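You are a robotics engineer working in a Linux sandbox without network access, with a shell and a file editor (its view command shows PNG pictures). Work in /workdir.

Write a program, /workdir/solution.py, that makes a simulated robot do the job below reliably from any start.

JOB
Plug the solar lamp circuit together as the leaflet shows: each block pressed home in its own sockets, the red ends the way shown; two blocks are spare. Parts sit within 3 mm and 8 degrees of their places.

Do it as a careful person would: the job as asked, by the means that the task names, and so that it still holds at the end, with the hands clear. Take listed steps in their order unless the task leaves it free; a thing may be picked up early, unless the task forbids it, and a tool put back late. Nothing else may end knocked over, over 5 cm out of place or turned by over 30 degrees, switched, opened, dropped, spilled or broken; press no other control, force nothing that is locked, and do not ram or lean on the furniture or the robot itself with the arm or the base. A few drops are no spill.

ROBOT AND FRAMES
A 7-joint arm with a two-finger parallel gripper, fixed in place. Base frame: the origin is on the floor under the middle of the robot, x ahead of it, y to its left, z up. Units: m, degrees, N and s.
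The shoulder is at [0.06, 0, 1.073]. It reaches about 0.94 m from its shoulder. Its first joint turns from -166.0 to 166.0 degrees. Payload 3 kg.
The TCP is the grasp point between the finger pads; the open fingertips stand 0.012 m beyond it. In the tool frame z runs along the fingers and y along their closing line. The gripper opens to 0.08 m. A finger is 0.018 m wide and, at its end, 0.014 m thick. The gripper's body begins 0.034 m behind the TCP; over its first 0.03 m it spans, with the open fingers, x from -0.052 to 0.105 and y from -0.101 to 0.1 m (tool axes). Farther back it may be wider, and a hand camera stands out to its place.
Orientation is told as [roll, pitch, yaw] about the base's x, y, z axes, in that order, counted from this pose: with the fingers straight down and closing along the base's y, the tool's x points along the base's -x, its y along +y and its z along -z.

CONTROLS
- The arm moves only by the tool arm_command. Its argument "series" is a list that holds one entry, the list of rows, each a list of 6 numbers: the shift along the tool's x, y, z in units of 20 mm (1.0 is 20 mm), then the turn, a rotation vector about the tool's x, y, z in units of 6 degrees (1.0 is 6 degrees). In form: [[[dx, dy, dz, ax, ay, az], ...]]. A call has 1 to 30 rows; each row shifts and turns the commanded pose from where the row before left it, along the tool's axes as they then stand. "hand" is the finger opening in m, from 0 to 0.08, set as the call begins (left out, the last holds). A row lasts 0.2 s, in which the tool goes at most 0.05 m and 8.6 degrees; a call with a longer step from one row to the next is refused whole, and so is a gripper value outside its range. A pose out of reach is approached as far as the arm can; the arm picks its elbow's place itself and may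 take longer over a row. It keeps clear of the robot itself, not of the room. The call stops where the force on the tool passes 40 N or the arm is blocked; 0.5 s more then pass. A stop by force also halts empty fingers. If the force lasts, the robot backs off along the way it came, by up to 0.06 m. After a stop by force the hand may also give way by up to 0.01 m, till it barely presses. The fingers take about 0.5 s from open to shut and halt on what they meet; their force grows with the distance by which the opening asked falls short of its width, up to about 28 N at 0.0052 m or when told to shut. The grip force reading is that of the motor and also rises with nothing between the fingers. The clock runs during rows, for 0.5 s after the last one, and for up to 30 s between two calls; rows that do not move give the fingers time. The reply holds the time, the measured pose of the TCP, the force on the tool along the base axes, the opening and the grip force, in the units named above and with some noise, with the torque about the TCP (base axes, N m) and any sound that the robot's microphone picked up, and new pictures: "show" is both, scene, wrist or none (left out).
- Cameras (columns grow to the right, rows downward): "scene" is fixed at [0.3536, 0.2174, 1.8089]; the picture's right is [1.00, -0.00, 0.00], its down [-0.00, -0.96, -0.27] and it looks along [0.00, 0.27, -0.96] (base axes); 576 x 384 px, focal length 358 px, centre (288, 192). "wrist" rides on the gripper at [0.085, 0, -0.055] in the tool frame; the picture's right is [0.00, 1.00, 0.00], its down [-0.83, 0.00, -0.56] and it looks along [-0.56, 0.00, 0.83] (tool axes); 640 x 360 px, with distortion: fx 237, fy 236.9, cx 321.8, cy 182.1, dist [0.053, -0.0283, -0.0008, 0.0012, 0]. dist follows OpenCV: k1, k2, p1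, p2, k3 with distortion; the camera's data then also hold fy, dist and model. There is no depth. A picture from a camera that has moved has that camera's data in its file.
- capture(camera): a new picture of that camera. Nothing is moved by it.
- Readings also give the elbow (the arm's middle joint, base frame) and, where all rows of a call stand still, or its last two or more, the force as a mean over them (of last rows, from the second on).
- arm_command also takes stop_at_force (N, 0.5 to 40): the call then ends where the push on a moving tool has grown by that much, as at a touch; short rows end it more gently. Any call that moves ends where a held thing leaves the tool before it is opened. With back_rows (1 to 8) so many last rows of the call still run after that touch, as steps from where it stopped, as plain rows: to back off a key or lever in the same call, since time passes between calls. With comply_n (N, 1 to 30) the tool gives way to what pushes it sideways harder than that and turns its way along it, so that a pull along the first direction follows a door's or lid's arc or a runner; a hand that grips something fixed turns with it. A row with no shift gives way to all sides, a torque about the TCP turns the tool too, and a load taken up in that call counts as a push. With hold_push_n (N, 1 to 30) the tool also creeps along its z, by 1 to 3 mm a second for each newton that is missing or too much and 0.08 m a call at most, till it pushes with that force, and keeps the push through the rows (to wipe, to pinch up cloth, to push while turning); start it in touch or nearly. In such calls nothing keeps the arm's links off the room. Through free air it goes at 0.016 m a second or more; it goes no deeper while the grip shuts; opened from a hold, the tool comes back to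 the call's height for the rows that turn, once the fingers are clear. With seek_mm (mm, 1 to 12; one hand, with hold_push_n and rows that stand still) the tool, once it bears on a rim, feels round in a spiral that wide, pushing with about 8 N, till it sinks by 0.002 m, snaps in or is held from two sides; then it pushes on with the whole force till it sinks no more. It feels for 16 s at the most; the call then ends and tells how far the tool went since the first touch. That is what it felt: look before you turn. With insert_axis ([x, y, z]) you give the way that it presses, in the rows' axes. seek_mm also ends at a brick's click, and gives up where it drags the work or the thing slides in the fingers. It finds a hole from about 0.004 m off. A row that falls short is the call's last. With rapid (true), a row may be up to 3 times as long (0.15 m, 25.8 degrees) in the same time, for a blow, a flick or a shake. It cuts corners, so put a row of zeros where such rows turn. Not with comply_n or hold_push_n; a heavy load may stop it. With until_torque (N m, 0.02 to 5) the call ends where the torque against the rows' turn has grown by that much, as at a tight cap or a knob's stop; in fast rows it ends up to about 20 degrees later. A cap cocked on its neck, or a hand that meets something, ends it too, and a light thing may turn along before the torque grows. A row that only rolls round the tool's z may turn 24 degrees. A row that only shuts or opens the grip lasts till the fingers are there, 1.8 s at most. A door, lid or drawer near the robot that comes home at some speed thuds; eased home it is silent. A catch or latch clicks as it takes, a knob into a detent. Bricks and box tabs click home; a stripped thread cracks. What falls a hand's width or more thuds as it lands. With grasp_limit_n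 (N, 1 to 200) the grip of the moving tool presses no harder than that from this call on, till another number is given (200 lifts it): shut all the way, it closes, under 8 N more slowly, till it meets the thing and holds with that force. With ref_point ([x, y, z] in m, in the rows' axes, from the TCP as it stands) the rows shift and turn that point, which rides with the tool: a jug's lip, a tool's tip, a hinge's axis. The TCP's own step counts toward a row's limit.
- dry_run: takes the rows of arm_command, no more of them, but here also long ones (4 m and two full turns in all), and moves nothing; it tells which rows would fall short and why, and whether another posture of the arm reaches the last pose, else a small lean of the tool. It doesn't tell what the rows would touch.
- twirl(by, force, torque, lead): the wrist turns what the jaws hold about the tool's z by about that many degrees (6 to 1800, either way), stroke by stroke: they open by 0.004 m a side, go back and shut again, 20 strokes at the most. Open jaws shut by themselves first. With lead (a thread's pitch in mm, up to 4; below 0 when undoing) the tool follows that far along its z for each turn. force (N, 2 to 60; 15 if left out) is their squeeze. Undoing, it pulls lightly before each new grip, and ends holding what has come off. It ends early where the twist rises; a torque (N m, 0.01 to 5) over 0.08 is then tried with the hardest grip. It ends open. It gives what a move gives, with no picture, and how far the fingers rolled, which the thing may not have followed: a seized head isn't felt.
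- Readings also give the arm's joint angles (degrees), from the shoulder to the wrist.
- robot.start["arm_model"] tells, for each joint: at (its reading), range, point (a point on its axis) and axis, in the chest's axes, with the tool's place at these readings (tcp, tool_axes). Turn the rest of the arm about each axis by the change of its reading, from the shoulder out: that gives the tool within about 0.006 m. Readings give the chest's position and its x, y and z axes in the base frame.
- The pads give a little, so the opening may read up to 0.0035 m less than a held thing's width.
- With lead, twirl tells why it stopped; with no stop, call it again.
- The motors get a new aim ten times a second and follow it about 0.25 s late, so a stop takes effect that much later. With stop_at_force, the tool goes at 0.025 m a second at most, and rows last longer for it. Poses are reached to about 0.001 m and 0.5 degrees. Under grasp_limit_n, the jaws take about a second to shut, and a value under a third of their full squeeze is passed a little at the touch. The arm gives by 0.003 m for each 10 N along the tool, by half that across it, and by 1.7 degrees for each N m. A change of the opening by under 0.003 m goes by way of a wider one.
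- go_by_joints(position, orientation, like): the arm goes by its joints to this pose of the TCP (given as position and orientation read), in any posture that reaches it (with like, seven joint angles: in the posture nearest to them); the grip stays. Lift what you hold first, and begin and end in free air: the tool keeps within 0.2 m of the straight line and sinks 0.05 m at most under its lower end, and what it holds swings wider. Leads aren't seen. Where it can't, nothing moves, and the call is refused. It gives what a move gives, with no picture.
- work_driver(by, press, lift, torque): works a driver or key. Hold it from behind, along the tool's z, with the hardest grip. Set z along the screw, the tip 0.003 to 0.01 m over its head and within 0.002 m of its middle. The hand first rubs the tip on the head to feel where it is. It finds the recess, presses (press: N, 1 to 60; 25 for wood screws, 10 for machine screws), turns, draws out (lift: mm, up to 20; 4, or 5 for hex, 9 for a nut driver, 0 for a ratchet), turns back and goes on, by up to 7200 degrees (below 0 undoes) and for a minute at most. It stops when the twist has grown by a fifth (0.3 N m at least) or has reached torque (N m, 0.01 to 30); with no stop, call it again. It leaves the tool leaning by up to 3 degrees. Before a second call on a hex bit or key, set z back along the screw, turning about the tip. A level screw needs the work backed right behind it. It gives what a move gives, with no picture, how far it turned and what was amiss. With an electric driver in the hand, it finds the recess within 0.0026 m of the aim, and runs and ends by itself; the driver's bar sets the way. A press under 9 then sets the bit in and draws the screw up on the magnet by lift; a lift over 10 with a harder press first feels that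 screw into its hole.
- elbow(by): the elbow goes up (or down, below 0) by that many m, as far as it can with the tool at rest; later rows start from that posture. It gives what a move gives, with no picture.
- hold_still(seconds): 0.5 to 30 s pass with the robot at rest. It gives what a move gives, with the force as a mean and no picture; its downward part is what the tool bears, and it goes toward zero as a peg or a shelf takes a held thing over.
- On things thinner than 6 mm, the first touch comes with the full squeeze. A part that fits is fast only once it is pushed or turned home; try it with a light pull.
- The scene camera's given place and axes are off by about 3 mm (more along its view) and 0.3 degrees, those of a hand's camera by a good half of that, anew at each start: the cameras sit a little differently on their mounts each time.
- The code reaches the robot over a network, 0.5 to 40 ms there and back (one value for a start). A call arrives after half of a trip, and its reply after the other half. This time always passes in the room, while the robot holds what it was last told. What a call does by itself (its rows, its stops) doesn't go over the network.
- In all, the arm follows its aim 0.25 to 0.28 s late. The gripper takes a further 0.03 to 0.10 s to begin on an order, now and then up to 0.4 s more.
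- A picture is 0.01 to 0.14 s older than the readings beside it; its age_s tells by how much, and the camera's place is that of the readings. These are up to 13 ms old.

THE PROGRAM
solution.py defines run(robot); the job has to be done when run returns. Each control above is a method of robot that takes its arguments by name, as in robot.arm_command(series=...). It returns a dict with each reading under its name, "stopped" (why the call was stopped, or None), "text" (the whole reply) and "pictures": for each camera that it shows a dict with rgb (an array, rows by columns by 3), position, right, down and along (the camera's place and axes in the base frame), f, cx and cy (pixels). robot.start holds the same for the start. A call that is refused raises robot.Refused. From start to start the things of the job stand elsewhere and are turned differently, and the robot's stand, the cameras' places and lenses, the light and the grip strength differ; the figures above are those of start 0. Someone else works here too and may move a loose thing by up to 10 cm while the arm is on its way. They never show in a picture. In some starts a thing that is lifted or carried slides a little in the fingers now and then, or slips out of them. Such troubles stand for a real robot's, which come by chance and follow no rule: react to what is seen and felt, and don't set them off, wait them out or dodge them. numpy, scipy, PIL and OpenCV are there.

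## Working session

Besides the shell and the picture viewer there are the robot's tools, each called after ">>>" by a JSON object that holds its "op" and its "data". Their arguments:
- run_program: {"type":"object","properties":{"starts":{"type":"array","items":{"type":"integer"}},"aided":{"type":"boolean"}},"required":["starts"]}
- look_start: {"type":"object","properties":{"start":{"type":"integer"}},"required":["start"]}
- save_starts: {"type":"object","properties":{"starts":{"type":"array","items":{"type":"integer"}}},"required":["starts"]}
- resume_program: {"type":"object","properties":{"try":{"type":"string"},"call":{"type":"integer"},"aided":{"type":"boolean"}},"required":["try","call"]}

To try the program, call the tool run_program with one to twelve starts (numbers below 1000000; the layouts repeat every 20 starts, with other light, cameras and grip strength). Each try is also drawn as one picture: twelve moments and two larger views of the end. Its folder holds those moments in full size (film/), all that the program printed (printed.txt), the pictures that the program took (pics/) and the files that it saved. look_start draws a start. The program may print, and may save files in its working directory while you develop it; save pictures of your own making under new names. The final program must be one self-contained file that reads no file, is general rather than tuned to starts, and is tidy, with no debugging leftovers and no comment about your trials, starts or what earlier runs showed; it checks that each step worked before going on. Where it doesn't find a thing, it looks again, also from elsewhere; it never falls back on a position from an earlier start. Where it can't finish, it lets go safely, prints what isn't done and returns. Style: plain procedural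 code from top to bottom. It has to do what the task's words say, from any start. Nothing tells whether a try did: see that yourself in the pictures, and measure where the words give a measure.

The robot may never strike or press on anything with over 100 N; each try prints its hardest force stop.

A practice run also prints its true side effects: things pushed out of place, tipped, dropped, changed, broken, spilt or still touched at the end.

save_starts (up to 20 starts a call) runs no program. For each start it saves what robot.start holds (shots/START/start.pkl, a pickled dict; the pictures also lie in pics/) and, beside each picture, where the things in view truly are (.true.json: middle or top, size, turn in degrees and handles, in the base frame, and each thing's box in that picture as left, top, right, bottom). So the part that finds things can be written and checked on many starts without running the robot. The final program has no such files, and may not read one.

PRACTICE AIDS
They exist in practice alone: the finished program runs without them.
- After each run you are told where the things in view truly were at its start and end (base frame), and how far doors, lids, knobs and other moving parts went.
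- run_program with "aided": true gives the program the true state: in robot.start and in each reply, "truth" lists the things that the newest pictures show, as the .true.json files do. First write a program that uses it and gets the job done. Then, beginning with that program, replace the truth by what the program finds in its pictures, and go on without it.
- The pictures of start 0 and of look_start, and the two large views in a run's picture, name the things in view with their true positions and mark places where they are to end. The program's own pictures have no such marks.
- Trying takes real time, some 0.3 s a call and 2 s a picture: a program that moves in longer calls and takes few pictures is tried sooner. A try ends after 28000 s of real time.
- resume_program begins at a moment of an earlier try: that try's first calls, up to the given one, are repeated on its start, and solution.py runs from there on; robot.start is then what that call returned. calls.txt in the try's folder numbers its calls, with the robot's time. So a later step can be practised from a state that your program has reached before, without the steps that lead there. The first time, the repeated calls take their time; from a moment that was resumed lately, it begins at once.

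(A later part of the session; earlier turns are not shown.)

```bash
cd /workdir; cat dev/a_base.py dev/b_cam.py
```

```text
import itertools
from types import SimpleNamespace

import cv2
import numpy as np
from scipy.optimize import least_squares, linear_sum_assignment
from scipy.spatial.transform import Rotation

# Lengths are in m and angles in degrees. A pose is a pair (position, rotation matrix).
MM = 0.001
X, Y, Z = np.eye(3)
FINGERS_DOWN = np.diag([-1.0, 1.0, -1.0])

# The panel's frame lies in its top face: x to the right, y away from the yellow stripe.
PANEL_HALF = np.array([118, 84]) * MM
PIN_X = 9.5 * MM
SLOTS = [(x * MM, y * MM, 0) for x in (-60, 0, 60) for y in (-60, 0, 60)]
SLOTS += [(x * MM, y * MM, 90) for x in (-90, -30, 30, 90) for y in (-30, 30)]
SOCKETS = np.array([[x + s * PIN_X * (a == 0), y + s * PIN_X * (a == 90), 0] for x, y, a in SLOTS for s in (-1, 1)])
NODES = np.round((SOCKETS - 0.03 * X) / 0.06) * 0.06 + 0.03 * X
BOARD_Z, TABLE_Z = -22 * MM, -31 * MM

CAMERA_DIP = 55.84
CAMERA_AT = np.array([85, 0, -55]) * MM
CAMERA_ALONG = np.array([-np.cos(np.radians(CAMERA_DIP)), 0, np.sin(np.radians(CAMERA_DIP))])
CAMERA = CAMERA_AT, np.array([Y, np.cross(CAMERA_ALONG, Y), CAMERA_ALONG]).T

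# What is known in this run.
now = SimpleNamespace()


# ---------------------------------------------------------------- geometry

def turn(axis, degrees):
    return Rotation.from_rotvec(np.multiply.outer(degrees, axis), degrees=True).as_matrix()


def angle_between(a, b):
    return np.degrees(Rotation.from_matrix(np.swapaxes(a, -1, -2) @ b).magnitude())


def heading(v):
    return np.degrees(np.arctan2(v[..., 1], v[..., 0]))


def place(pose, points):
    """Points given in a pose's frame; with a row of poses, for each of them."""
    shift = pose[0][:, None] if pose[0].ndim > 1 else pose[0]
    return np.asarray(points) @ np.swapaxes(pose[1], -1, -2) + shift


def local(pose, points):
    return (np.asarray(points) - pose[0]) @ pose[1]


def join(a, b):
    return a[0] + (a[1] @ b[0][..., None])[..., 0], a[1] @ b[1]


def inverse(pose):
    back = np.swapaxes(pose[1], -1, -2)
    return -(back @ pose[0][..., None])[..., 0], back


def raised(pose, by):
    return pose[0] + Z * by, pose[1]


def corners(low, high, step=np.inf):
    """A box's corners or, with a step, points all over its faces."""
    sides = [np.linspace(a, b, 2 + int(abs(b - a) / step)) for a, b in zip(low, high)]
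    points = np.stack(np.meshgrid(*sides, indexing="ij"), -1).reshape(-1, 3)
    return points[(np.isclose(points, low) | np.isclose(points, high)).any(1)]


def nudged(pose, by):
    """A pose shifted by the first three numbers and turned about its own origin by the last three, in radians."""
    return pose[0] + by[..., :3], Rotation.from_rotvec(by[..., 3:]).as_matrix() @ pose[1]


def climb(rating, spread, rounds, count=60):
    """Searches round zero, with ever closer random samples, for the row of numbers that is rated best."""
    random = np.random.default_rng(0)
    mean, scatter = np.zeros(len(spread)), np.eye(len(spread))
    weights = np.log(count / 4 + 0.5) - np.log(np.arange(1, count // 4 + 1))
    weights /= weights.sum()
    for _ in range(rounds):
        steps = random.standard_normal((count, len(spread))) @ np.linalg.cholesky(scatter).T
        steps[0] = 0
        steps = steps[np.argsort(-rating((mean + steps) * spread))[:len(weights)]]
        mean, scatter = mean + weights @ steps, 0.45 * scatter + 0.55 * steps.T * weights @ steps
    return mean * spread


# ---------------------------------------------------------------- the arm

def forward(joints):
    """Joint points, joint axes and tool pose for each row of joint angles."""
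    model = now.robot.start["arm_model"]
    chest = np.array(now.robot.start["chest position"])
    shift, rot = np.zeros((len(joints), 3)), np.tile(np.eye(3), (len(joints), 1, 1))
    points, axes = [], []
    for k in range(7):
        point, axis = np.array(model["point"][k]) + chest, np.array(model["axis"][k])
        points.append(shift + rot @ point)
        axes.append(rot @ axis)
        rot = rot @ turn(axis / np.linalg.norm(axis), joints[:, k] - model["at"][k])
        shift = points[-1] - rot @ point
    tool = shift + rot @ (np.array(model["tcp"]) + chest), rot @ np.array(model["tool_axes"]).T
    return np.stack(points, 1), np.stack(axes, 1), tool


def lean_and_spin(pose):
    """A tool orientation as a lean from the vertical and a spin within the last joint's range."""
    p, rot = pose
    axis = np.cross(-Z, rot[..., 2])
    sine = np.linalg.norm(axis, axis=-1, keepdims=True)
    lean = axis / np.maximum(sine, 1e-9) * np.arctan2(sine, -rot[..., 2:, 2])
    level = Rotation.from_rotvec(-lean).as_matrix() @ rot @ FINGERS_DOWN
    middle = heading(p - now.shoulder) + 45
    return lean, middle + (heading(level[..., 0]) - middle + 180) % 360 - 180


def reach(poses):
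    """For each tool pose: the degrees left to the nearest joint limit (below 0: out of reach), and the joints' points."""
    p, rot = poses
    limits = np.array(now.robot.start["arm_model"]["range"])
    limits[2], limits[3, 0] = (-45, 45), 28
    bearing = heading(p - now.shoulder)
    joints = np.tile([0.0, 35, 0, 105, 0, 40, 0], (len(p), 1))
    joints[:, 0], joints[:, 6] = bearing, bearing - lean_and_spin(poses)[1]
    for step in range(30):
        points, axes, tool = forward(joints)
        miss = np.hstack([p - tool[0], 0.3 * Rotation.from_matrix(rot @ tool[1].transpose(0, 2, 1)).as_rotvec()])
        jac = np.concatenate([np.cross(axes, tool[0][:, None] - points), 0.3 * axes], 2) * [[1], [1], [0.4], [1], [1], [1], [1]]
        normal = jac.transpose(0, 2, 1) @ jac + np.eye(6) * (2e-3 if step < 10 else 1e-4)
        change = np.degrees(jac @ np.linalg.solve(normal, miss[..., None]))[..., 0] * [1, 1, 0.4, 1, 1, 1, 1]
        change /= np.maximum(1, np.abs(change).max(1, keepdims=True) / 20)
        joints = np.clip(joints + change, limits[:, 0], limits[:, 1])
    spare = np.minimum(joints - limits[:, 0], limits[:, 1] - joints).min(1)
    return np.where(np.linalg.norm(miss, axis=1) < 2 * MM, spare, -1), points


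def line(a, b, step=0.045, degrees=8.0):
    """Poses from a (left out) to b, in steps that a row allows."""
    (lean_a, spin_a), (lean_b, spin_b) = lean_and_spin(a), lean_and_spin(b)
    sweep = 1.15 * np.hypot(spin_b - spin_a, np.degrees(np.linalg.norm(lean_b - lean_a)))
    count = int(max(1, np.ceil(np.linalg.norm(b[0] - a[0]) / step), np.ceil(sweep / degrees)))
    return [(a[0] + (b[0] - a[0]) * t,
             Rotation.from_rotvec(lean_a + (lean_b - lean_a) * t).as_matrix()
             @ turn(Z, spin_a + (spin_b - spin_a) * t) @ FINGERS_DOWN) for t in np.arange(1, count + 1) / count]


def rows_for(start, way):
    rows = []
    for pose in way:
        shift, rot = join(inverse(start), pose)
        rows.append([float(v) for v in (*shift / 0.02, *Rotation.from_matrix(rot).as_rotvec(degrees=True) / 6)])
        start = pose
    return rows


def read_pose():
    rot = Rotation.from_euler("xyz", now.reply["orientation"], degrees=True).as_matrix()
    return np.array(now.reply["position"], float), rot @ FINGERS_DOWN


def tool_pose():
    """The tool's pose as read, set right by the camera's place in the last picture."""
    return join(read_pose(), now.correction)


def camera_pose(picture):
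    rot = Rotation.from_matrix(np.array([picture["right"], picture["down"], picture["along"]], float).T).as_matrix()
    return np.array(picture["position"], float), rot


# ---------------------------------------------------------------- pictures

def make_view(reply, camera="wrist"):
    """A picture without its distortion; free is 1 where neither its rim nor a finger hides the scene."""
    data = reply["pictures"][camera]
    lens = np.array([[data["f"], 0, data["cx"]], [0, data.get("fy", data["f"]), data["cy"]], [0, 0, 1]], float)
    rgb = np.ascontiguousarray(data["rgb"])
    maps = cv2.initUndistortRectifyMap(lens, np.array(data.get("dist", [0.0] * 5)), None, lens, rgb.shape[1::-1], cv2.CV_32F)
    view = SimpleNamespace(
        rgb=cv2.remap(rgb, *maps, cv2.INTER_LANCZOS4, borderMode=cv2.BORDER_REPLICATE), lens=lens,
        free=cv2.remap(np.ones(rgb.shape[:2], np.float32), *maps, cv2.INTER_NEAREST),
        given=camera_pose(data), tool=join(camera_pose(data), inverse(CAMERA)), on_hand=camera == "wrist")
    if view.on_hand:
        for box in finger_boxes(reply["gripper_width"]):
            paint(view.free, view, place(view.tool, corners(*box)), 0, 2)
    return view


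def eye(view, mount=None):
    """The camera's pose, with the error of the hand camera's mount taken out."""
    if not view.on_hand:
        return view.given
    mount = now.mount if mount is None else mount
    return join(view.given, (mount[:3], Rotation.from_rotvec(mount[3:]).as_matrix()))


def project(view, points, mount=None):
    q = local(eye(view, mount), points) @ view.lens.T
    return np.where(q[..., 2:] > MM, q[..., :2] / np.maximum(q[..., 2:], MM), -999)


def sample(image, pixels, outside=0):
    flat = np.clip(pixels.reshape(-1, 2), -9, 9999).astype(np.float32)
    padded = np.vstack([flat, np.zeros((-len(flat) % 1024, 2), np.float32)]).reshape(-1, 1024, 2)
    values = cv2.remap(image, padded, None, cv2.INTER_LINEAR, borderValue=(outside,) * 4)
    return values.reshape(-1, *image.shape[2:])[:len(flat)].reshape(*pixels.shape[:-1], *image.shape[2:])


def plane_grid(half, step):
    x, y = np.meshgrid(*(np.arange(-round(h / step), round(h / step) + 1) * step for h in half))
    return np.stack([x, y, 0 * x], -1)


def finger_boxes(opening):
    """The pads and the shanks of both fingers in the tool's frame."""
    half = opening / 2
    right = [((-9 * MM, half, -9 * MM), (9 * MM, half + 15 * MM, 12 * MM)),
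             ((-10.5 * MM, half + 5 * MM, -36 * MM), (10.5 * MM, half + 27 * MM, -5 * MM))]
    return [(np.array(low) * [1, side, 1], np.array(high) * [1, side, 1]) for low, high in right for side in (1, -1)]


def paint(image, view, points, value, grow=0):
    """Fills the outline that a convex body of these points has in the picture."""
    points = points[local(eye(view), points)[:, 2] > 0.01]
    if len(points):
        hull = cv2.convexHull((project(view, points) * 16).round().astype(np.int32))
        cv2.fillConvexPoly(image, hull, value, shift=4)
        if grow:
            cv2.polylines(image, [hull], True, value, 2 * grow, shift=4)


def log_grey(view):
    return np.log(view.rgb.astype(np.float32).mean(2) + 8)


# ---------------------------------------------------------------- the panel

def match_panel(view, near):
    """Finds the panel's printed grid round a point, at any turn and height; gives its pose or None."""
    step = 2 * MM
    grid = plane_grid((0.36, 0.36), step) + near
    pixels = project(view, grid)
    flat = sample(log_grey(view), pixels)
    marks = cv2.morphologyEx(flat, cv2.MORPH_BLACKHAT, np.ones((5, 5), np.uint8))
    marks = np.minimum(marks, 0.4) * cv2.erode(sample(view.free, pixels), np.ones((7, 7), np.uint8))
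    marks = cv2.GaussianBlur(marks, (0, 0), 1.2) + 0.01 * np.random.default_rng(0).random(marks.shape, np.float32)
    best = (0.4, None)
    for scale, yaw in itertools.product(1.04 ** np.arange(-6, 7), range(0, 180, 3)):
        half = int(0.125 * scale / step)
        drawing = np.zeros((2 * half + 1,) * 2, np.uint8)
        ends = ((np.stack([SOCKETS, NODES], 1) @ turn(Z, yaw).T)[..., :2] * scale / step + half) * 16
        for socket, node in ends.round().astype(int):
            cv2.line(drawing, socket, node, 110, 1, cv2.LINE_AA, 4)
            cv2.circle(drawing, socket, 16, 255, -1, cv2.LINE_AA, 4)
        drawing = cv2.GaussianBlur(drawing.astype(np.float32), (0, 0), 1.2)
        _, score, _, (col, row) = cv2.minMaxLoc(cv2.matchTemplate(marks, drawing, cv2.TM_CCOEFF_NORMED))
        if score > best[0]:
            camera = eye(view)[0]
            best = (score, (camera + (grid[row + half, col + half] - camera) / scale, turn(Z, yaw)))
    if best[1] is None:
        return None
    sides = [best[1], (best[1][0], best[1][1] @ turn(Z, 180))]
    stripe = [[x, -77 * MM, 0] for x in np.linspace(-0.1, 0.1, 21)]
    colours = [sample(view.rgb, project(view, place(pose, stripe))).astype(float) for pose in sides]
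    return sides[int(np.argmax([np.mean((c[:, 0] - c[:, 2]) / (c[:, 0] + 8)) for c in colours]))]


def spot_sockets(view, panel, within, covers=()):
    """Numbers and pixels of the sockets that show near where the panel's pose puts them, and how many ought to show."""
    step = 0.4 * MM
    edge = 14
    grid = plane_grid((within + edge * step,) * 2, step)
    grey, free = log_grey(view), view.free.copy()
    for points in covers:
        paint(free, view, points, 0, 2)
    numbers, pixels, looked_for = [], [], 0
    for number, socket in enumerate(SOCKETS):
        patch = project(view, place(panel, grid + socket))
        if sample(free, patch[edge // 2:-edge // 2, edge // 2:-edge // 2]).min() < 1:
            continue
        looked_for += 1
        flat = sample(grey, patch)
        dark = (cv2.GaussianBlur(flat, (0, 0), 5) - cv2.GaussianBlur(flat, (0, 0), 3))[edge:-edge, edge:-edge]
        row, col = np.unravel_index(dark.argmax(), dark.shape)
        if dark.max() < 0.05 or not (0 < row < len(dark) - 1 and 0 < col < len(dark) - 1):
            continue
        fine = [(a - c) / (2 * (a - 2 * b + c)) for a, b, c in (dark[row, col - 1:col + 2], dark[row - 1:row + 2, col])]
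        numbers.append(number)
        pixels.append(project(view, place(panel, socket + grid[row + edge, col + edge] + step * np.array([*fine, 0]))))
    return np.array(numbers, int), np.reshape(pixels, (-1, 2)), looked_for


def fit_panel(views, panel, within, covers=(), with_mount=False):
    """Fits the panel's pose, and if asked the camera's mount, to the sockets; None if they don't agree."""
    spots = [spot_sockets(view, panel, within, covers) for view in views]
    if sum(len(numbers) for numbers, _, _ in spots) < max(5, 0.6 * sum(looked_for for _, _, looked_for in spots)):
        return None

    def unpack(x):
        pose = panel[0] + [x[0], x[1], x[3]], turn(Z, np.degrees(x[2])) @ panel[1]
        return pose, x[4:] if with_mount else now.mount

    def misses(x):
        pose, mount = unpack(x)
        parts = [(project(view, place(pose, SOCKETS[numbers]), mount) - pixels).ravel()
                 for view, (numbers, pixels, _) in zip(views, spots)]
        return np.concatenate(parts + [mount * 30 if with_mount else x[3:] * 500])

    start = np.concatenate([np.zeros(4), now.mount]) if with_mount else np.zeros(4)
    fit = least_squares(misses, start, loss="soft_l1", f_scale=0.3, x_scale=MM)
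    fit = least_squares(misses, fit.x, loss="cauchy", f_scale=0.4, x_scale=MM)
    trace("panel", len(fit.fun) // 2, np.median(np.abs(fit.fun)), fit.x * 1000)
    if np.median(np.abs(fit.fun)) > (0.6 if with_mount else 1.5):
        return None
    pose, now.mount = unpack(fit.x)
    return pose


def find_wood(view):
    """The middle of the largest patch of wood in the picture, as a direction from the camera."""
    hue, saturation, value = cv2.split(cv2.cvtColor(cv2.GaussianBlur(view.rgb, (0, 0), 1.5), cv2.COLOR_RGB2HSV))
    wood = (hue > 10) & (hue < 32) & (saturation > 50) & (saturation < 160) & (value > 60)
    wood = cv2.morphologyEx(wood.astype(np.uint8), cv2.MORPH_OPEN, np.ones((5, 5), np.uint8))
    count, _, stats, middles = cv2.connectedComponentsWithStats(wood)
    if count < 2:
        return None
    areas = stats[1:, cv2.CC_STAT_AREA]
    middle = np.average(middles[1:], 0, areas * (areas > 0.3 * areas.max()))
    return eye(view)[1] @ np.linalg.solve(view.lens, [*middle, 1])
```

```bash
cd /workdir; cat dev/h_job.py
```

```text
# ---------------------------------------------------------------- the job

# The leaflet's steps: the block, and its slot as x and y in mm on the panel and the way that its red end points.
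CIRCUIT = [("link", (-60, -60, 0)), ("link", (0, -60, 0)), ("link", (60, -60, 0)),
           ("link", (-90, -30, 90)), ("link", (-30, -30, 90)), ("link", (60, 60, 0)),
           ("diode", (-60, 60, 180)), ("solar", (-90, 30, 90)),
           ("fuse", (0, 60, 0)), ("capacitor", (-30, 30, 90)),
           ("lamp", (90, -30, 90)), ("resistor", (90, 30, 90))]
PIN_LENGTH = 14 * MM
WIDE_OPEN = 0.08


def has_hold():
    """Whether something is still between the fingers."""
    if now.held and now.reply["gripper_width"] < 8 * MM:
        print("The", now.held.kind, "block has slipped out.")
        now.held, now.lost_at = None, tool_pose()[0]
    return now.held is not None


def see_held(view):
    """Measures how the block sits in the fingers. Tells whether it sits much as was thought.
    Anything may lie behind it, so here edges speak for a pose, and colours only against it."""
    held, everywhere = now.held, np.ones_like(view.free)
    tone = np.dstack([plain_tones(view), -4.5 * everywhere])
    views = unblocked([changed(view, free=everywhere, edge=edges(view))], [])

    def rating(poses):
        colour, outline, pixel_count = rate(held.kind, views, join(view.tool, poses))
        return colour / pixel_count - 3 + 0.35 * outline / np.sqrt(pixel_count[0])

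    def lit(gain):
        views[0].tone = tone + np.float32([0, 0, gain, 0])
        return rating(one(held.pose))[0]

    def fit(start, spread, pull, rounds):
        spread = np.array(spread) * [MM, MM, MM, 0.01, 0.01, 0.01]
        pose = nudged(start, climb(lambda by: rating(nudged(start, by)) - pull * ((by / spread) ** 2).sum(1), spread, rounds))
        return rating(one(pose))[0], pose

    lit(max(np.arange(-0.3, 1, 0.1), key=lit))
    mark, pose = fit(held.gripped, (1.5, 0.5, 0.8, 0.5, 4, 0.5), 0.02, 14)
    starts = [nudged(held.gripped, np.array([x, 0, z, 0, roll, 0]))
              for x, z in ((0, 0), (0.005, 0), (-0.005, 0), (0, 0.006)) for roll in (-0.35, 0, 0.35)]
    _, slid = max((fit(start, (2.5, 0.5, 2.5, 0.5, 12, 0.5), 0.002, 5) for start in starts), key=lambda found: found[0])
    slid_mark, slid = fit(slid, (1.5, 0.5, 1.5, 0.5, 6, 0.5), 0.002, 14)
    keep("held", view, held.kind, held.gripped, pose, slid)
    trace("held", held.kind, round(mark, 2), ((pose[0] - held.gripped[0]) * 1000).round(1), round(Rotation.from_matrix(pose[1] @ held.gripped[1].T).as_rotvec(degrees=True)[1], 1), "far", round(slid_mark - mark, 2), ((slid[0] - held.gripped[0]) * 1000).round(1), round(Rotation.from_matrix(slid[1] @ held.gripped[1].T).as_rotvec(degrees=True)[1], 1))
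    if slid_mark > mark + 0.5:
        mark, pose, held.gripped = slid_mark, slid, slid
    before, held.sure = held.pose, mark > -1.5
    if held.sure:
        held.pose = pose
    return held.sure and np.linalg.norm(pose[0] - before[0]) < 3 * MM and angle_between(pose[1], before[1]) < 6


def pick_up(block, grasp):
    """Takes a block with this grasp; False if the hand can't get there."""
    ready = grasp.tool[0] + grasp.upward * 0.015, grasp.tool[1]
    hover = in_free_air(ready, hand_points(grasp.width, grasp.opening))
    if not travel(hover, then=[grasp.tool], hand=float(grasp.opening), show="wrist"):
        return False
    view = study(look())
    fit = refine(block.kind, unblocked([view], others(block)), block.pose, np.array([1, 1, 0, 0, 0, 0.5]), 8)
    keep("hover", view, block.kind, block.pose, fit.pose)
    trace("hover", block.kind, fit.mark, round(fit.pixels), (fit.pose[0] - block.pose[0]) * 1000)
    if fit.pixels > 200 and (fit.mark < 0.4 * block.mark or np.linalg.norm(fit.pose[0] - block.pose[0]) > 3 * MM):
        raise Setback(f"the {block.kind} block isn't where it was")
    approach(grasp.tool, grasp.upward, (0.02, 0.008, 0), 1.2 * MM)
    tool = tool_pose()
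    wait(2, hand=0)
    width = now.reply["gripper_width"]
    trace("grip", block.kind, grasp.family, width, grasp.width, now.reply["gripper_force"], (tool[0] - grasp.tool[0]) * 1000)
    if not -4 * MM < width - grasp.width < (2 * MM if grasp.family[2] == 0 else 12 * MM):
        wait(2, hand=float(grasp.opening))
        raise Setback(f"the fingers didn't shut on the {block.kind} block")
    pose = grasp.held[0] + (grasp.tool[0] - tool[0]) @ tool[1] * [1, 0, 1], grasp.held[1]
    now.held = SimpleNamespace(kind=block.kind, width=max(width, grasp.width), lay=block.pose[1], sure=True, pose=pose, gripped=pose)
    now.blocks = others(block)
    rise()
    return True


def push():
    """How hard the bench pushes the hand up."""
    return now.reply.get("mean force", now.reply["contact_force"])[2]


def let_go(unloaded):
    """Takes the load off the held block, opens the fingers and lifts the hand. Gives the block as it is left."""
    wait(3)
    trace("load", push() - unloaded, now.reply.get("mean force"))
    if push() - unloaded > 3:
        slide(raised(tool_pose(), (push() - unloaded - 1) / 3300))
    block = SimpleNamespace(kind=now.held.kind, pose=join(tool_pose(), now.held.pose), pixels=0, mark=1)
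    opening = min(WIDE_OPEN, now.held.width + RELEASE)
    now.held = None
    now.blocks.append(block)
    wait(2, hand=float(opening))
    return block


def set_down(pose):
    """Lowers the held block till it touches, and leaves it there. With its pins down, it feels for the rail's groove."""
    pins = PIN_LENGTH - RAIL_GAP if pose[1][2, 2] > 0.5 else 0
    wait(3)
    unloaded = push()
    for aside in np.array((0, 2, -2, 4, -4) if pins else (0,)) * MM:
        see_held(look())
        approach(join(pose, inverse(now.held.pose)), Z, [pins + 0.012], show="wrist")
        if not see_held(look()) and now.held.sure:
            raise Setback(f"the {now.held.kind} block has slid in the fingers")
        tool = join((pose[0] + pose[1][:, 1] * aside, pose[1]), inverse(now.held.pose))
        approach(tool, Z, [pins + 0.007, pins + 0.004], MM)
        slide(raised(tool, 0 if pins else -8 * MM), 1.2 * MM, stop_at_force=3)
        short = tool_pose()[0][2] - tool[0][2]
        trace("set down", aside, (local((tool[0], pose[1]), tool_pose()[0]) * 1000).round(1), angle_between(tool_pose()[1], tool[1]))
        if not has_hold():
            raise Setback("the block was lost")
        if not pins or short < 3 * MM:
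            break
        slide(raised(tool_pose(), 0.012))
    else:
        raise Setback(f"the {now.held.kind} block doesn't go into the rail")
    let_go(unloaded)
    rise()


def plug_in(slot, seat):
    """Lines the held block's pins up over a slot and presses it home."""
    kind, on_panel = now.held.kind, join(inverse(now.panel), seat)

    def seated_tool(offset=(0, 0)):
        pose = join(now.panel, on_panel)
        return join((pose[0] + pose[1][:, :2] @ offset, pose[1]), inverse(now.held.pose))

    def measure():
        view = look()
        follow_panel([view])
        if not see_held(view):
            raise Setback(f"the {kind} block has slid in the fingers")

    measure()
    wait(3)
    unloaded = push()
    for offset in np.array([(0, 0), (0, 0), (1.5, 0), (-1.5, 0), (0, 1.5), (0, -1.5)]) * MM:
        approach(seated_tool(), Z, [PIN_LENGTH + 0.011], show="wrist")
        measure()
        tool = seated_tool(offset)
        approach(tool, Z, [PIN_LENGTH + 0.006, PIN_LENGTH + 0.003], 0.9 * MM)
        now.snapped = False
        slide(raised(tool, -3.5 * MM), 2 * MM, stop_at_force=8)
        short = tool_pose()[0][2] - tool[0][2]
        trace("pressed", kind, short * 1000, now.snapped, now.reply["contact_force"], local(tool, tool_pose()[0]) * 1000)
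        if not has_hold():
            raise Setback("the block was lost")
        if not now.snapped and short < PIN_LENGTH - 4 * MM:
            slide(raised(tool, -7 * MM), 2 * MM, stop_at_force=18, comply_n=4)
            short = tool_pose()[0][2] - tool[0][2]
            trace("pressed harder", kind, short * 1000, now.snapped, now.reply["contact_force"])
        if now.snapped or short < 1.5 * MM:
            break
        if short > PIN_LENGTH - 4 * MM:
            now.held.gripped = now.held.pose = now.held.pose[0] + (PIN_LENGTH - short) * tool_pose()[1][2], now.held.pose[1]
        slide(raised(tool_pose(), PIN_LENGTH + 0.014 - short))
    else:
        now.held.sure = False
        raise Setback(f"the {kind} block doesn't go in")
    block = let_go(unloaded)
    block.pose, block.slot = join(now.panel, on_panel), slot
    now.seated.append(block)
    rise()
    wait(2, hand=WIDE_OPEN, show="wrist")
    check_seated([look()], [block])


def check_seated(views, blocks):
    """Counts those of these blocks as loose again that the pictures don't show in their seats."""
    follow_panel(views)
    views = [study(view) for view in views]
    for block in blocks:
        fit = judge(block.kind, unblocked(views, others(block)), block.pose)
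        trace("seated", block.kind, fit.mark, round(fit.pixels))
        keep("seated", views, block)
        if fit.pixels > 400 and fit.mark < 0.3:
            print("The", block.kind, "block isn't in its seat.")
            now.seated = [other for other in now.seated if other is not block]


def deliver(slot):
    """Brings the held block into a slot if it can go straight in, or else puts it down better than it lay."""
    trusted = now.held.sure
    see_held(look())
    held, heights = now.held, height_map()
    grasp = SimpleNamespace(tool=tool_pose(), held=held.pose, width=held.width, cost=0, family=None)
    ways = list(itertools.islice(ways_on(held.kind, slot if trusted and held.sure else None, held.lay, [grasp], heights, slack=1), 12))
    promising = (way for way in ways if leads_on(held.kind, slot, way[1], heights))
    for _, pose, is_seat in itertools.chain(promising, ways):
        tool = join(pose, inverse(held.pose))
        trace("deliver", held.kind, is_seat, local(now.bench, pose[0]), pose[1][2], np.degrees(np.arccos(-tool[1][2, 2])))
        if travel(in_free_air(tool, carried()), then=[tool], show="wrist"):
            return plug_in(slot, pose) if is_seat else set_down(pose)
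    raise Setback(f"there is no place for the {held.kind} block")


def take_first(block, slot):
    """Picks a block up with the best grasp that the hand gets to."""
    tried = set()
    for grasp, _, _ in plans_for(block, slot):
        if grasp.family not in tried:
            tried.add(grasp.family)
            if pick_up(block, grasp):
                return True
            if len(tried) > 12:
                break
    return False


def fetch(kind, slot):
    """Picks up a block of this kind or, first, one that is in its way. Tells whether it is the one for the slot."""
    if now.lost_at is not None:
        spot, now.lost_at = now.lost_at * [1, 1, 0] + Z * floor_under(now.lost_at), None
        scan(close_views(spot, 3), spot, (0.2, 0.2))
    if not loose(kind) or len(missing_kinds()) > len(now.unfound):
        survey()
        now.unfound = missing_kinds()
    if not loose(kind):
        raise Setback(f"no {kind} block is to be seen")
    in_the_way = [block for block in others(*now.seated) if np.linalg.norm(block.pose[0] - seats(kind, slot)[0][0]) < 0.045]
    block = min(in_the_way or loose(kind), key=lambda block: 0.3 * (block.pose[1][2, 2] < 0.9) + now.random.uniform(0, 0.1 * now.setbacks)
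                + abs(np.linalg.norm((block.pose[0] - now.shoulder)[:2]) - 0.5))
    block = inspect(block.kind, block.pose[0])
    if take_first(block, slot if block.kind == kind else None):
        return block.kind == kind
    neighbours = [other for other in others(block, *now.seated) if "spare" not in other.kind]
    for other in sorted(neighbours, key=lambda other: np.linalg.norm(other.pose[0] - block.pose[0]))[:3]:
        if any(plans_for(block, slot, [other])) and take_first(inspect(other.kind, other.pose[0]), None):
            return other.kind == kind
    raise Setback(f"the hand can't get at the {block.kind} block")


def steps_left():
    return [(kind, slot) for kind, slot in CIRCUIT if all(block.slot != slot for block in now.seated)]


def assemble():
    """Works through the leaflet's steps, with a new look after each setback."""
    for _ in range(90):
        if now.setbacks > 10:
            return
        left = steps_left()
        try:
            if not left:
                check_seated(close_views(now.panel[0], 3), list(now.seated))
                if not steps_left():
                    return
                continue
            kind, slot = left[0]
            if not has_hold():
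                fetch(kind, slot)
            if has_hold():
                deliver(slot if now.held.kind == kind else None)
        except Setback as setback:
            print("Setback:", setback)
            trace("SETBACK", setback)
            now.setbacks += 1
            has_hold()
            back_off()
        if len(steps_left()) < len(left):
            now.setbacks = 0


def back_off():
    """Lifts the hand into free air, whatever has happened."""
    for _ in range(3):
        if slide(in_free_air(tool_pose(), carried()), 0.02):
            return


def finish():
    """Puts down what is still held and takes the hand away from the work."""
    try:
        if has_hold():
            deliver(None)
    except Setback as setback:
        print("Setback:", setback)
    if has_hold():
        slide(raised(tool_pose(), -0.2), 0.02, stop_at_force=2)
        wait(2, hand=float(min(WIDE_OPEN, now.held.width + RELEASE)))
        now.held = None
    back_off()
    way = route(at_home(tool_pose()))
    if way:
        send(way, hand=WIDE_OPEN)


def run(robot):
    vars(now).clear()
    vars(now).update(robot=robot, reply=robot.start, mount=np.zeros(6), correction=(np.zeros(3), np.eye(3)),
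                     random=np.random.default_rng(0), blocks=[], seated=[],
                     held=None, lost_at=None, unfound=[], snapped=False, surveys=0, setbacks=0,
                     shoulder=np.array(robot.start["chest position"]) + robot.start["arm_model"]["point"][0])
    try:
        get_bearings()
    except Setback as setback:
        print("Nothing is plugged in:", setback)
        return
    assemble()
    finish()
    for kind, slot in steps_left():
        print(f"Not done: the {kind} block at {slot[:2]} mm on the panel.")
    if not steps_left():
        print("All twelve blocks are plugged in.")
```

```bash
cd /workdir; cat dev/c_scene.py dev/d_blocks.py
```

```text
# ---------------------------------------------------------------- colours and scenery

# Beside the panel's grey: log of red over green, log of blue over green, log of brightness; then the spread of each.
COLOURS = {
    "table": (-0.275, -0.11, -0.77, 0.035, 0.022, 0.2), "wood": (0.15, -0.275, -0.27, 0.025, 0.04, 0.22),
    "dim wood": (0.25, -0.41, -0.72, 0.05, 0.09, 0.33), "grey": (0, -0.005, 0.02, 0.02, 0.025, 0.22),
    "dim grey": (0.05, -0.09, -0.4, 0.045, 0.06, 0.27), "ink": (0, 0, -0.6, 0.03, 0.04, 0.4),
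    "paper": (0.02, -0.04, 0.08, 0.025, 0.03, 0.3), "metal": (0.08, -0.18, -0.55, 0.11, 0.13, 0.35),
    "black": (0.09, -0.15, -1.2, 0.09, 0.115, 0.23), "lit black": (0.01, 0, -1.0, 0.045, 0.045, 0.21),
    "stripe": (0, -0.01, -0.05, 0.03, 0.04, 0.3), "red": (1.05, -0.19, -0.87, 0.2, 0.15, 0.22),
    "blue": (-0.3, 0.42, -0.74, 0.22, 0.13, 0.18), "navy": (-0.12, 0.21, -1.15, 0.1, 0.11, 0.33),
    "orange": (0.6, -0.78, -0.67, 0.06, 0.22, 0.2), "green": (-0.72, -0.57, -0.88, 0.25, 0.13, 0.23),
    "purple": (0.35, 0.57, -0.63, 0.06, 0.13, 0.18), "yellow": (0.22, -1.24, -0.48, 0.04, 0.25, 0.2),
    "amber": (0.37, -1.15, -0.53, 0.05, 0.28, 0.23), "white": (0.05, -0.07, -0.06, 0.03, 0.04, 0.17),
    "slate": (0, -0.01, -0.59, 0.045, 0.045, 0.16), "brown": (0.32, -0.385, -1.02, 0.055, 0.075, 0.16),
    "lit brown": (0.28, -0.21, -0.91, 0.045, 0.05, 0.16), "beige": (0.13, -0.28, -0.38, 0.07, 0.08, 0.23)}
ANY_COLOUR = 0.15

# What each kind of scenery shows, and what share of it may be of any colour.
SCENERY = {
    "room": ({"grey": 0.2, "ink": 0.2, "table": 0.2}, 0.4), "table": ({"table": 1}, 0.03),
    "leaflet": ({"paper": 0.6, "ink": 0.15}, 0.25), "board": ({"wood": 0.8, "dim wood": 0.2}, 0.03),
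    "label": ({"green": 0.4, "table": 0.1, "grey": 0.2, "wood": 0.1}, 0.3), "rail": ({"wood": 0.2, "dim wood": 0.8}, 0.05),
    "panel": ({"grey": 0.7, "dim grey": 0.3}, 0.03), "print": ({"grey": 0.4, "ink": 0.5, "dim grey": 0.1}, 0.03),
    "stripe": ({"yellow": 0.7, "grey": 0.2}, 0.1)}

# Boxes in the bench's frame, which is the panel's as long as that stands in its place on the board.
TABLE = (-0.597, -0.219, TABLE_Z), (0.597, 0.55, TABLE_Z)
BOARD = (-0.37, -0.175, TABLE_Z), (0.37, 0.125, BOARD_Z)
LABEL = (-0.06, -0.172, BOARD_Z), (0.06, -0.154, BOARD_Z)
RAILS = [((min(s * 0.139, s * end), y - 0.011, BOARD_Z), (max(s * 0.139, s * end), y + 0.011, -6 * MM))
         for s in (-1, 1) for y, end in ((-0.08, 0.365), (0.04, 0.313))]
PANEL = (*-PANEL_HALF, BOARD_Z), (*PANEL_HALF, 0)
PRINT_RIM = np.array([2.5, 2.5, 0]) * MM
STRIPE = (-0.112, -0.08, 0), (0.112, -0.074, 0)
# The leaflet's frame lies in the middle of its lower front edge; its sheet leans back from there.
SHEET, SHEET_LEAN = ((-0.21, 0, 0), (0.21, 0.297, 0)), 63.2
LEAFLET_FOOT = (-0.21, 0, 0), (0.21, 0.193, 0)


def find_white(views):
    """The colour of the panel, by which all others are judged."""
    spots = place(now.panel, [[x, y, 0] for x in (-0.06, 0, 0.06) for y in (-0.03, 0.03)])
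    found = [sample(view.rgb, project(view, spots))[sample(view.free, project(view, spots)) == 1] for view in views]
    return np.median(np.vstack(found), 0).astype(np.float32)


def plain_tones(view):
    logs = np.log(cv2.GaussianBlur(view.rgb.astype(np.float32), (0, 0), 0.6) / now.white + np.float32(0.04))
    return logs @ np.array([[1, 0, 1 / 3], [-1, -1, 1 / 3], [0, 1, 1 / 3]], np.float32)


def tones(view):
    """Each pixel's colour as COLOURS gives it. The table, the wood and the panel round it tell of light and shade."""
    tone = plain_tones(view)
    on_panel, sums = np.zeros_like(view.free), np.zeros((*view.free.shape, 2), np.float32)
    paint(on_panel, view, place(now.panel, corners(*PANEL, 0.03)), 1)
    for name, in_full_light, where in (("table", -0.6, 1), ("wood", -0.12, 1), ("grey", 0.15, on_panel)):
        light = tone[..., 2] - in_full_light
        plain = (np.abs(tone[..., :2] - COLOURS[name][:2]) < 2.2 * np.array(COLOURS[name][3:5])).all(-1) * where * view.free
        sums += np.dstack([light, np.ones_like(light)]) * (plain * (light > -1.3))[..., None]
    sums = cv2.GaussianBlur(sums, (0, 0), 16)
    tone[..., 2] -= 0.6 * (sums[..., 0] - 0.001) / (sums[..., 1] + 0.002)
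    return tone


def likeness(tone, colour):
    """The log of how likely a tone is on a surface of that colour."""
    colour = np.asarray(colour, np.float32)
    off = sum(((tone[..., k] - colour[..., k]) / colour[..., 3 + k]) ** 2 for k in range(3))
    return -4.5 * np.log1p(off / 6) - np.log(14 * colour[..., 3:].prod(-1))


def sheet_pose(leaflet):
    return leaflet[0], leaflet[1] @ turn(X, SHEET_LEAN)


def scenery():
    """Name, pose and box of all that is not a block, from the farthest to the nearest."""
    return [("table", now.bench, TABLE), ("leaflet", now.leaflet, LEAFLET_FOOT), ("leaflet", sheet_pose(now.leaflet), SHEET),
            ("board", now.bench, BOARD), ("label", now.bench, LABEL), *[("rail", now.bench, rail) for rail in RAILS],
            ("panel", now.panel, PANEL), ("stripe", now.panel, STRIPE)]


def edges(view):
    root = np.sqrt(cv2.GaussianBlur(view.rgb.astype(np.float32), (0, 0), 0.7) / now.white)
    slope = np.sqrt(sum(cv2.Sobel(root, -1, k, 1 - k, scale=1 / 8) ** 2 for k in (0, 1)).sum(2))
    return slope / (cv2.dilate(slope, np.ones((5, 5), np.uint8)) + np.float32(0.03))


def changed(view, **parts):
    return SimpleNamespace(**{**vars(view), **parts})


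def study(view):
    """The view with each pixel's tone, how well the scenery explains it, and how much of an edge it is."""
    if hasattr(view, "tone"):
        return view
    zones = np.zeros(view.free.shape, np.uint8)
    prints = [("print", now.panel, (np.minimum(*ends) - PRINT_RIM, np.maximum(*ends) + PRINT_RIM)) for ends in zip(SOCKETS, NODES)]
    for name, pose, box in scenery() + prints:
        paint(zones, view, place(pose, corners(*box, 0.03)), list(SCENERY).index(name))
    tone = tones(view)
    names = sorted({name for shares, _ in SCENERY.values() for name in shares})
    shares = np.array([[shares.get(name, 0) for name in names] + [rest] for shares, rest in SCENERY.values()], np.float32)
    shares = cv2.blur(shares[zones], (5, 5))
    explained = shares[..., -1] * ANY_COLOUR + sum(shares[..., k] * np.exp(likeness(tone, COLOURS[name])) for k, name in enumerate(names))
    return changed(view, tone=np.dstack([tone, np.log(explained)]).astype(np.float32), edge=edges(view),
                   free=view.free * np.where(zones, 1, 0.15).astype(np.float32))


def fit_outline(views, pose, face, box, colours, spread):
    """Shifts and turns a pose on the table till a flat face of one of these colours stands out from the green.
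    Gives the pose and a mark from -1 to 1."""
    (left, front, _), (right, back, top) = box
    points, signs = [], []
    for gap in (-0.02, -0.008, -0.003, 0.003, 0.008, 0.02):
        ring = [(x, y) for x in np.linspace(left - gap, right + gap, 30) for y in (front - gap, back + gap)]
        ring += [(x, y) for y in np.linspace(front - gap, back + gap, 20) for x in (left - gap, right + gap)]
        points += [(x, y, top) for x, y in ring]
        signs += [-np.sign(gap)] * len(ring)
    points = place(face((np.zeros(3), np.eye(3))), points)
    signs = np.array(signs) * (points[:, 2] < 0.08)
    maps = []
    for view in views:
        tone = tones(view)
        own, green = np.max([likeness(tone, COLOURS[name]) for name in colours], 0), likeness(tone, COLOURS["table"])
        maps.append(np.dstack([(np.clip(own + 2, 0, 1) - np.clip(green + 2, 0, 1)) * view.free, view.free]))

    def moved(by, start):
        return nudged(start, by @ np.eye(6)[[0, 1, 5]])

    def sums(by, start):
        world = place(moved(by, start), points[signs != 0])
        seen = sum(sample(image, project(view, world)) for view, image in zip(views, maps))
        return (seen[..., 0] / np.maximum(seen[..., 1], 1)) @ signs[signs != 0], np.minimum(seen[..., 1], 1).sum(-1)

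    pose = moved(climb(lambda by: sums(by, pose)[0], np.array(spread), 5, 240), pose)
    pose = moved(climb(lambda by: sums(by, pose)[0], np.array(spread) / 5, 12, 32), pose)
    total, count = sums(np.zeros(3), pose)
    return pose, total / max(count, 100)


def fit_board(views):
    return fit_outline(views, now.panel, lambda pose: pose, BOARD, ("wood", "dim wood"), (0.02, 0.02, 0.05))


def fit_leaflet(views, near):
    return fit_outline(views, near, sheet_pose, SHEET, ("paper", "ink"), (0.08, 0.04, 0.2))


# ---------------------------------------------------------------- the blocks

# In mm: half the width, the colour, whether the +x end is red, and the colour and box of what sits on top.
KINDS = {
    "link": (7, "black", False, "stripe", (-11, -1.6, 11), (11, 1.6, 11.3)),
    "solar": (9, "blue", True, "navy", (-14, -8, 11), (10, 8, 12)),
    "diode": (9, "orange", True, "black", (-5.5, -2.2, 11), (3.5, 2.2, 15.7)),
    "fuse": (9, "purple", False, "stripe", (-10, -2.2, 11), (10, 2.2, 15.7)),
    "capacitor": (9, "green", True, "navy", (-7.3, -5.3, 11), (3.3, 5.3, 22)),
    "lamp": (9, "white", True, "amber", (-7, -4, 11), (1, 4, 21.5)),
    "resistor": (9, "yellow", False, "beige", (-7, -2.2, 11), (7, 2.2, 15.7)),
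    "spare lamp": (9, "slate", True, "green", (-7, -4, 11), (1, 4, 21.5)),
    "spare resistor": (9, "brown", False, "beige", (-7, -2.2, 11), (7, 2.2, 15.7))}
HALF_LENGTH, HALF_HEIGHT, PIN_END = 15 * MM, 11 * MM, 25 * MM
BEVEL = 0.5 * MM
EDGE_WEIGHT = 6

# The ways in which a block can rest: on its pins, on its top, on either side, on either end.
RESTS = np.array([np.eye(3), turn(X, 180), turn(X, 90), turn(X, -90), turn(Y, 90), turn(Y, -90)])


def make_shape(kind):
    """A block as boxes, with points on their faces and edges. Its frame lies in the middle of its body."""
    half, colour, red_end, top_colour, top_low, top_high = KINDS[kind]
    parts = [(colour, (-15, -half, -11), (10 if red_end else 15, half, 11)), (top_colour, top_low, top_high)]
    parts += [("red", (10, -half, -11), (15, half, 11))] * red_end
    parts += [("metal", (x - 1.7, -1.7, -25), (x + 1.7, 1.7, -11)) for x in (-9.5, 9.5)]
    boxes = np.array([(low, high) for _, low, high in parts]) * MM
    faces, edges = [], []
    for (name, _, _), (low, high) in zip(parts, boxes):
        counts = np.ceil((high - low) / (3 * MM) - 0.01).astype(int)
        steps = (high - low) / counts
        cells = [a + step * (np.arange(count) + 0.5) for a, step, count in zip(low, steps, counts)]
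        for k in range(3):
            for side, level in ((-1, low[k]), (1, high[k])):
                look = "stripe" if (kind, name, k) == ("capacitor", "navy", 2) else name
                looks = *COLOURS[look], *COLOURS.get("lit " + look, COLOURS[look])
                faces += [(*point, *np.eye(3)[k] * side, steps.prod() / steps[k], *looks)
                          for point in itertools.product(*cells[:k], [level], *cells[k + 1:])]
            if name in (colour, "red") and name != top_colour or (name, k) in (("metal", 2), ("stripe", 0)):
                inset = BEVEL * (name not in ("metal", "stripe"))
                rims = [cells[j] if j == k else (low[j] + inset, high[j] - inset) for j in range(3)]
                edges += [(*point, *np.eye(3)[k] * steps[k]) for point in itertools.product(*rims)]
    faces, edges = np.array(faces, np.float32), np.array(edges, np.float32)
    outside = faces[:, None, :3] + faces[:, None, 3:6] * 0.1 * MM
    faces = faces[~((outside > boxes[:, 0]) & (outside < boxes[:, 1])).all(2).any(1)]
    edges = edges[np.unique((edges[:, :3] / MM + 0.01).round(), axis=0, return_index=True)[1]]
    faces = faces[np.random.default_rng(0).permutation(len(faces))]
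    return SimpleNamespace(half=half * MM, polar=red_end, boxes=boxes, faces=faces, edges=edges,
                           tips=np.vstack([corners(*box) for box in boxes]))


SHAPES = {kind: make_shape(kind) for kind in KINDS}


def in_sight(shape, points, camera, depth=0.1 * MM):
    """Which of a block's points its own boxes don't hide from a camera, given in the block's frame."""
    ray = (camera - points + 1e-9)[:, None]
    inset = np.minimum(depth, (shape.boxes[:, 1] - shape.boxes[:, 0]) / 3)
    near, far = (shape.boxes[:, 0] + inset - points[:, None]) / ray, (shape.boxes[:, 1] - inset - points[:, None]) / ray
    enter, leave = np.minimum(near, far).max(2), np.maximum(near, far).min(2)
    return ~((leave > enter) & (leave > 0)).any(1)


def unblocked(views, blocks):
    """The views with these blocks left out of account."""
    masked = []
    for view in views:
        free = view.free.copy()
        for block in blocks:
            for box in SHAPES[block.kind].boxes:
                paint(free, view, place(block.pose, corners(*box)), 0)
        masked.append(changed(view, free=free, rims=np.dstack([view.edge * free, free])))
    return masked


def rate(kind, views, poses, rough=False):
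    """For each of some similar poses: how much better a block there explains the pixels than the scenery does,
    how well its edges meet edges, and how many pixels tell."""
    shape = SHAPES[kind]
    faces = shape.faces[::4] if rough else shape.faces
    colour, outline, pixel_count = np.zeros((3, len(poses[0])))
    for view in views:
        camera = eye(view)
        source = ((camera[0] - poses[0])[:, None] @ poses[1])[:, 0].astype(np.float32)
        to_picture = (view.lens @ camera[1].T @ poses[1]).transpose(0, 2, 1).astype(np.float32)
        seen = faces[in_sight(shape, faces[:, :3], source[0])]
        q = (seen[:, :3] - source[:, None]) @ to_picture
        pixels = q[..., :2] / q[..., 2:]
        facing = np.maximum(source @ seen[:, 3:6].T - (seen[:, :3] * seen[:, 3:6]).sum(1), 0)
        area = facing * seen[:, 6] * view.lens[0, 0] ** 2 / q[..., 2] ** 3 * sample(view.free, pixels)
        tone = sample(view.tone, pixels)
        looks = np.where(seen[:, 3:6] @ poses[1][0, 2:].T > 0.7, seen[:, 13:], seen[:, 7:13])
        colour += (area * np.clip(likeness(tone, looks) - tone[..., 3], -5, 3)).sum(1)
        pixel_count += area.sum(1)
        if not rough:
            seen = shape.edges[in_sight(shape, shape.edges[:, :3], source[0], 1.4 * BEVEL)]
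            q = (seen[:, :3] - source[:, None]) @ to_picture
            length = np.linalg.norm(np.cross(seen[:, 3:], source[0]), axis=1) * view.lens[0, 0] / (source[0] @ source[0])
            rims = sample(view.rims, q[..., :2] / q[..., 2:])
            outline += (rims[..., 0] - 0.3 * rims[..., 1]) @ length
    return colour, outline, pixel_count


def merit(kind, views, poses):
    colour, outline, _ = rate(kind, views, poses)
    return colour + EDGE_WEIGHT * outline


def one(pose):
    return pose[0][None], pose[1][None]


def covered(pose, box, points):
    """Which points lie over or under a box."""
    q = local(pose, points)[..., :2]
    return ((q > box[0][:2]) & (q < box[1][:2])).all(-1)


def floor_under(points):
    """The height of the table, the board or the panel under each point."""
    height = np.full(np.shape(points)[:-1], now.bench[0][2] + TABLE_Z)
    for pose, box in ((now.bench, BOARD), (now.panel, PANEL)):
        height[covered(pose, box, points)] = pose[0][2] + box[1][2]
    return height


def resting(kind, spot, rot):
    """The pose of a block, turned so, that rests on what is under a spot."""
    depth = -(SHAPES[kind].tips @ np.swapaxes(rot, -1, -2))[..., 2].min(-1)
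    return spot * [1, 1, 0] + Z * (floor_under(spot) + depth)[..., None], rot


def tilt_from_rest(rot):
    return np.degrees(np.arccos(min(1, np.abs(rot[2]).max())))


def refine(kind, views, pose, spread=1.0, rounds=14):
    """The pose nearby that fits best, as a block with its merit, its mark from -3 to 3 and its number of pixels."""
    spread = spread * np.array([1.5 * MM] * 3 + [0.08] * 3)
    pose = nudged(pose, climb(lambda by: merit(kind, views, nudged(pose, by)), spread, rounds))
    return judge(kind, views, pose)


def judge(kind, views, pose):
    colour, outline, pixel_count = (float(value[0]) for value in rate(kind, views, one(pose)))
    tips = place(pose, SHAPES[kind].tips)
    afloat = np.clip(abs((tips[:, 2] - floor_under(tips)).min()) / (5 * MM) - 0.6, 0, 2)
    odd = 0.2 * (np.clip(tilt_from_rest(pose[1]) / 8 - 0.5, 0, 1) + afloat)
    return SimpleNamespace(kind=kind, pose=pose, merit=colour + EDGE_WEIGHT * outline - odd * pixel_count,
                           mark=colour / (pixel_count + 50), pixels=pixel_count)


def views_on(views, point, most=4):
    """The views that show most of what is at a point."""
    ball = point + corners([-0.012] * 3, [0.012] * 3, 0.012)
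    sizes = np.array([sample(view.free, project(view, ball)).mean() / np.sum((eye(view)[0] - point) ** 2) for view in views])
    return [views[k] for k in np.argsort(-sizes)[:most] if sizes[k] > 0.1 * sizes.max()]


def search(kind, views, point):
    """Tries every way in which a block of this kind may rest near a point."""
    views = views_on(views, point)
    if not views:
        return None
    lifts = (0, 7, 14) if floor_under(point) < now.panel[0][2] - 0.01 else (-14, -7, 0, 7)
    shifts = np.array(list(itertools.product((-6, -2, 2, 6), (-6, -2, 2, 6), lifts))) * MM
    tries = []
    for rest in RESTS if SHAPES[kind].polar else RESTS[[0, 1, 2, 4]]:
        found = []
        for rot in turn(Z, np.arange(0, 360, 20)) @ rest:
            spots = resting(kind, point + shifts, rot)[0] + shifts * Z
            colour = rate(kind, views, (spots, np.tile(rot, (len(spots), 1, 1))), rough=True)[0]
            found.append((colour.max(), spots[colour.argmax()], rot))
        found.sort(key=lambda entry: -entry[0])
        tries += found[:1] + [entry for entry in found if angle_between(entry[2], found[0][2]) > 50][:1]
    tries.sort(key=lambda entry: -entry[0])
    if tries[0][0] <= 0:
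        return None
    fits = [refine(kind, views, (spot, rot), 1.3, 6) for colour, spot, rot in tries[:6] if colour > 0.5 * tries[0][0]]
    fits.sort(key=lambda fit: -fit.merit)
    return max((refine(kind, views, fit.pose) for fit in fits[:2]), key=lambda fit: fit.merit)


def sightings(views, middle, half, kinds):
    """Places in a part of the bench where the pictures show a kind's colour, the clearest first: (strength, kind, point)."""
    grid = plane_grid(half, 4 * MM) @ now.bench[1].T + middle
    on_table = covered(now.bench, TABLE, grid) & ~covered(now.leaflet, LEAFLET_FOOT, grid)
    votes = {kind: [] for kind in kinds}
    layers = [grid * [1, 1, 0] + Z * (floor_under(grid) + height)[..., None] for height in (0.008, 0.017, 0.026)]
    for layer in layers:
        totals, weight = {kind: 0 for kind in kinds}, 2
        for view in views:
            pixels = project(view, layer)
            share = sample(view.free, pixels) / np.sum((layer - eye(view)[0]) ** 2, -1)
            tone, weight = sample(view.tone, pixels), weight + share
            for kind in kinds:
                body, top = KINDS[kind][1], KINDS[kind][3]
                own = np.maximum(likeness(tone, COLOURS[top]) - 1.5, likeness(tone, COLOURS[body]))
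                own = np.maximum(own, likeness(tone, COLOURS.get("lit " + body, COLOURS[body])))
                totals[kind] = totals[kind] + share * np.clip(own - tone[..., 3], -1, 3)
        for kind in kinds:
            votes[kind].append(cv2.GaussianBlur(totals[kind] / weight, (0, 0), 1.5))
    found = []
    for kind in kinds:
        best = np.max(votes[kind], 0) * on_table
        for row, col in np.argwhere((best == cv2.dilate(best, np.ones((7, 7), np.uint8))) & (best > 0.5)):
            found.append((best[row, col], kind, layers[np.argmax(votes[kind], 0)[row, col]][row, col]))
    return sorted(found, key=lambda entry: -entry[0])
```

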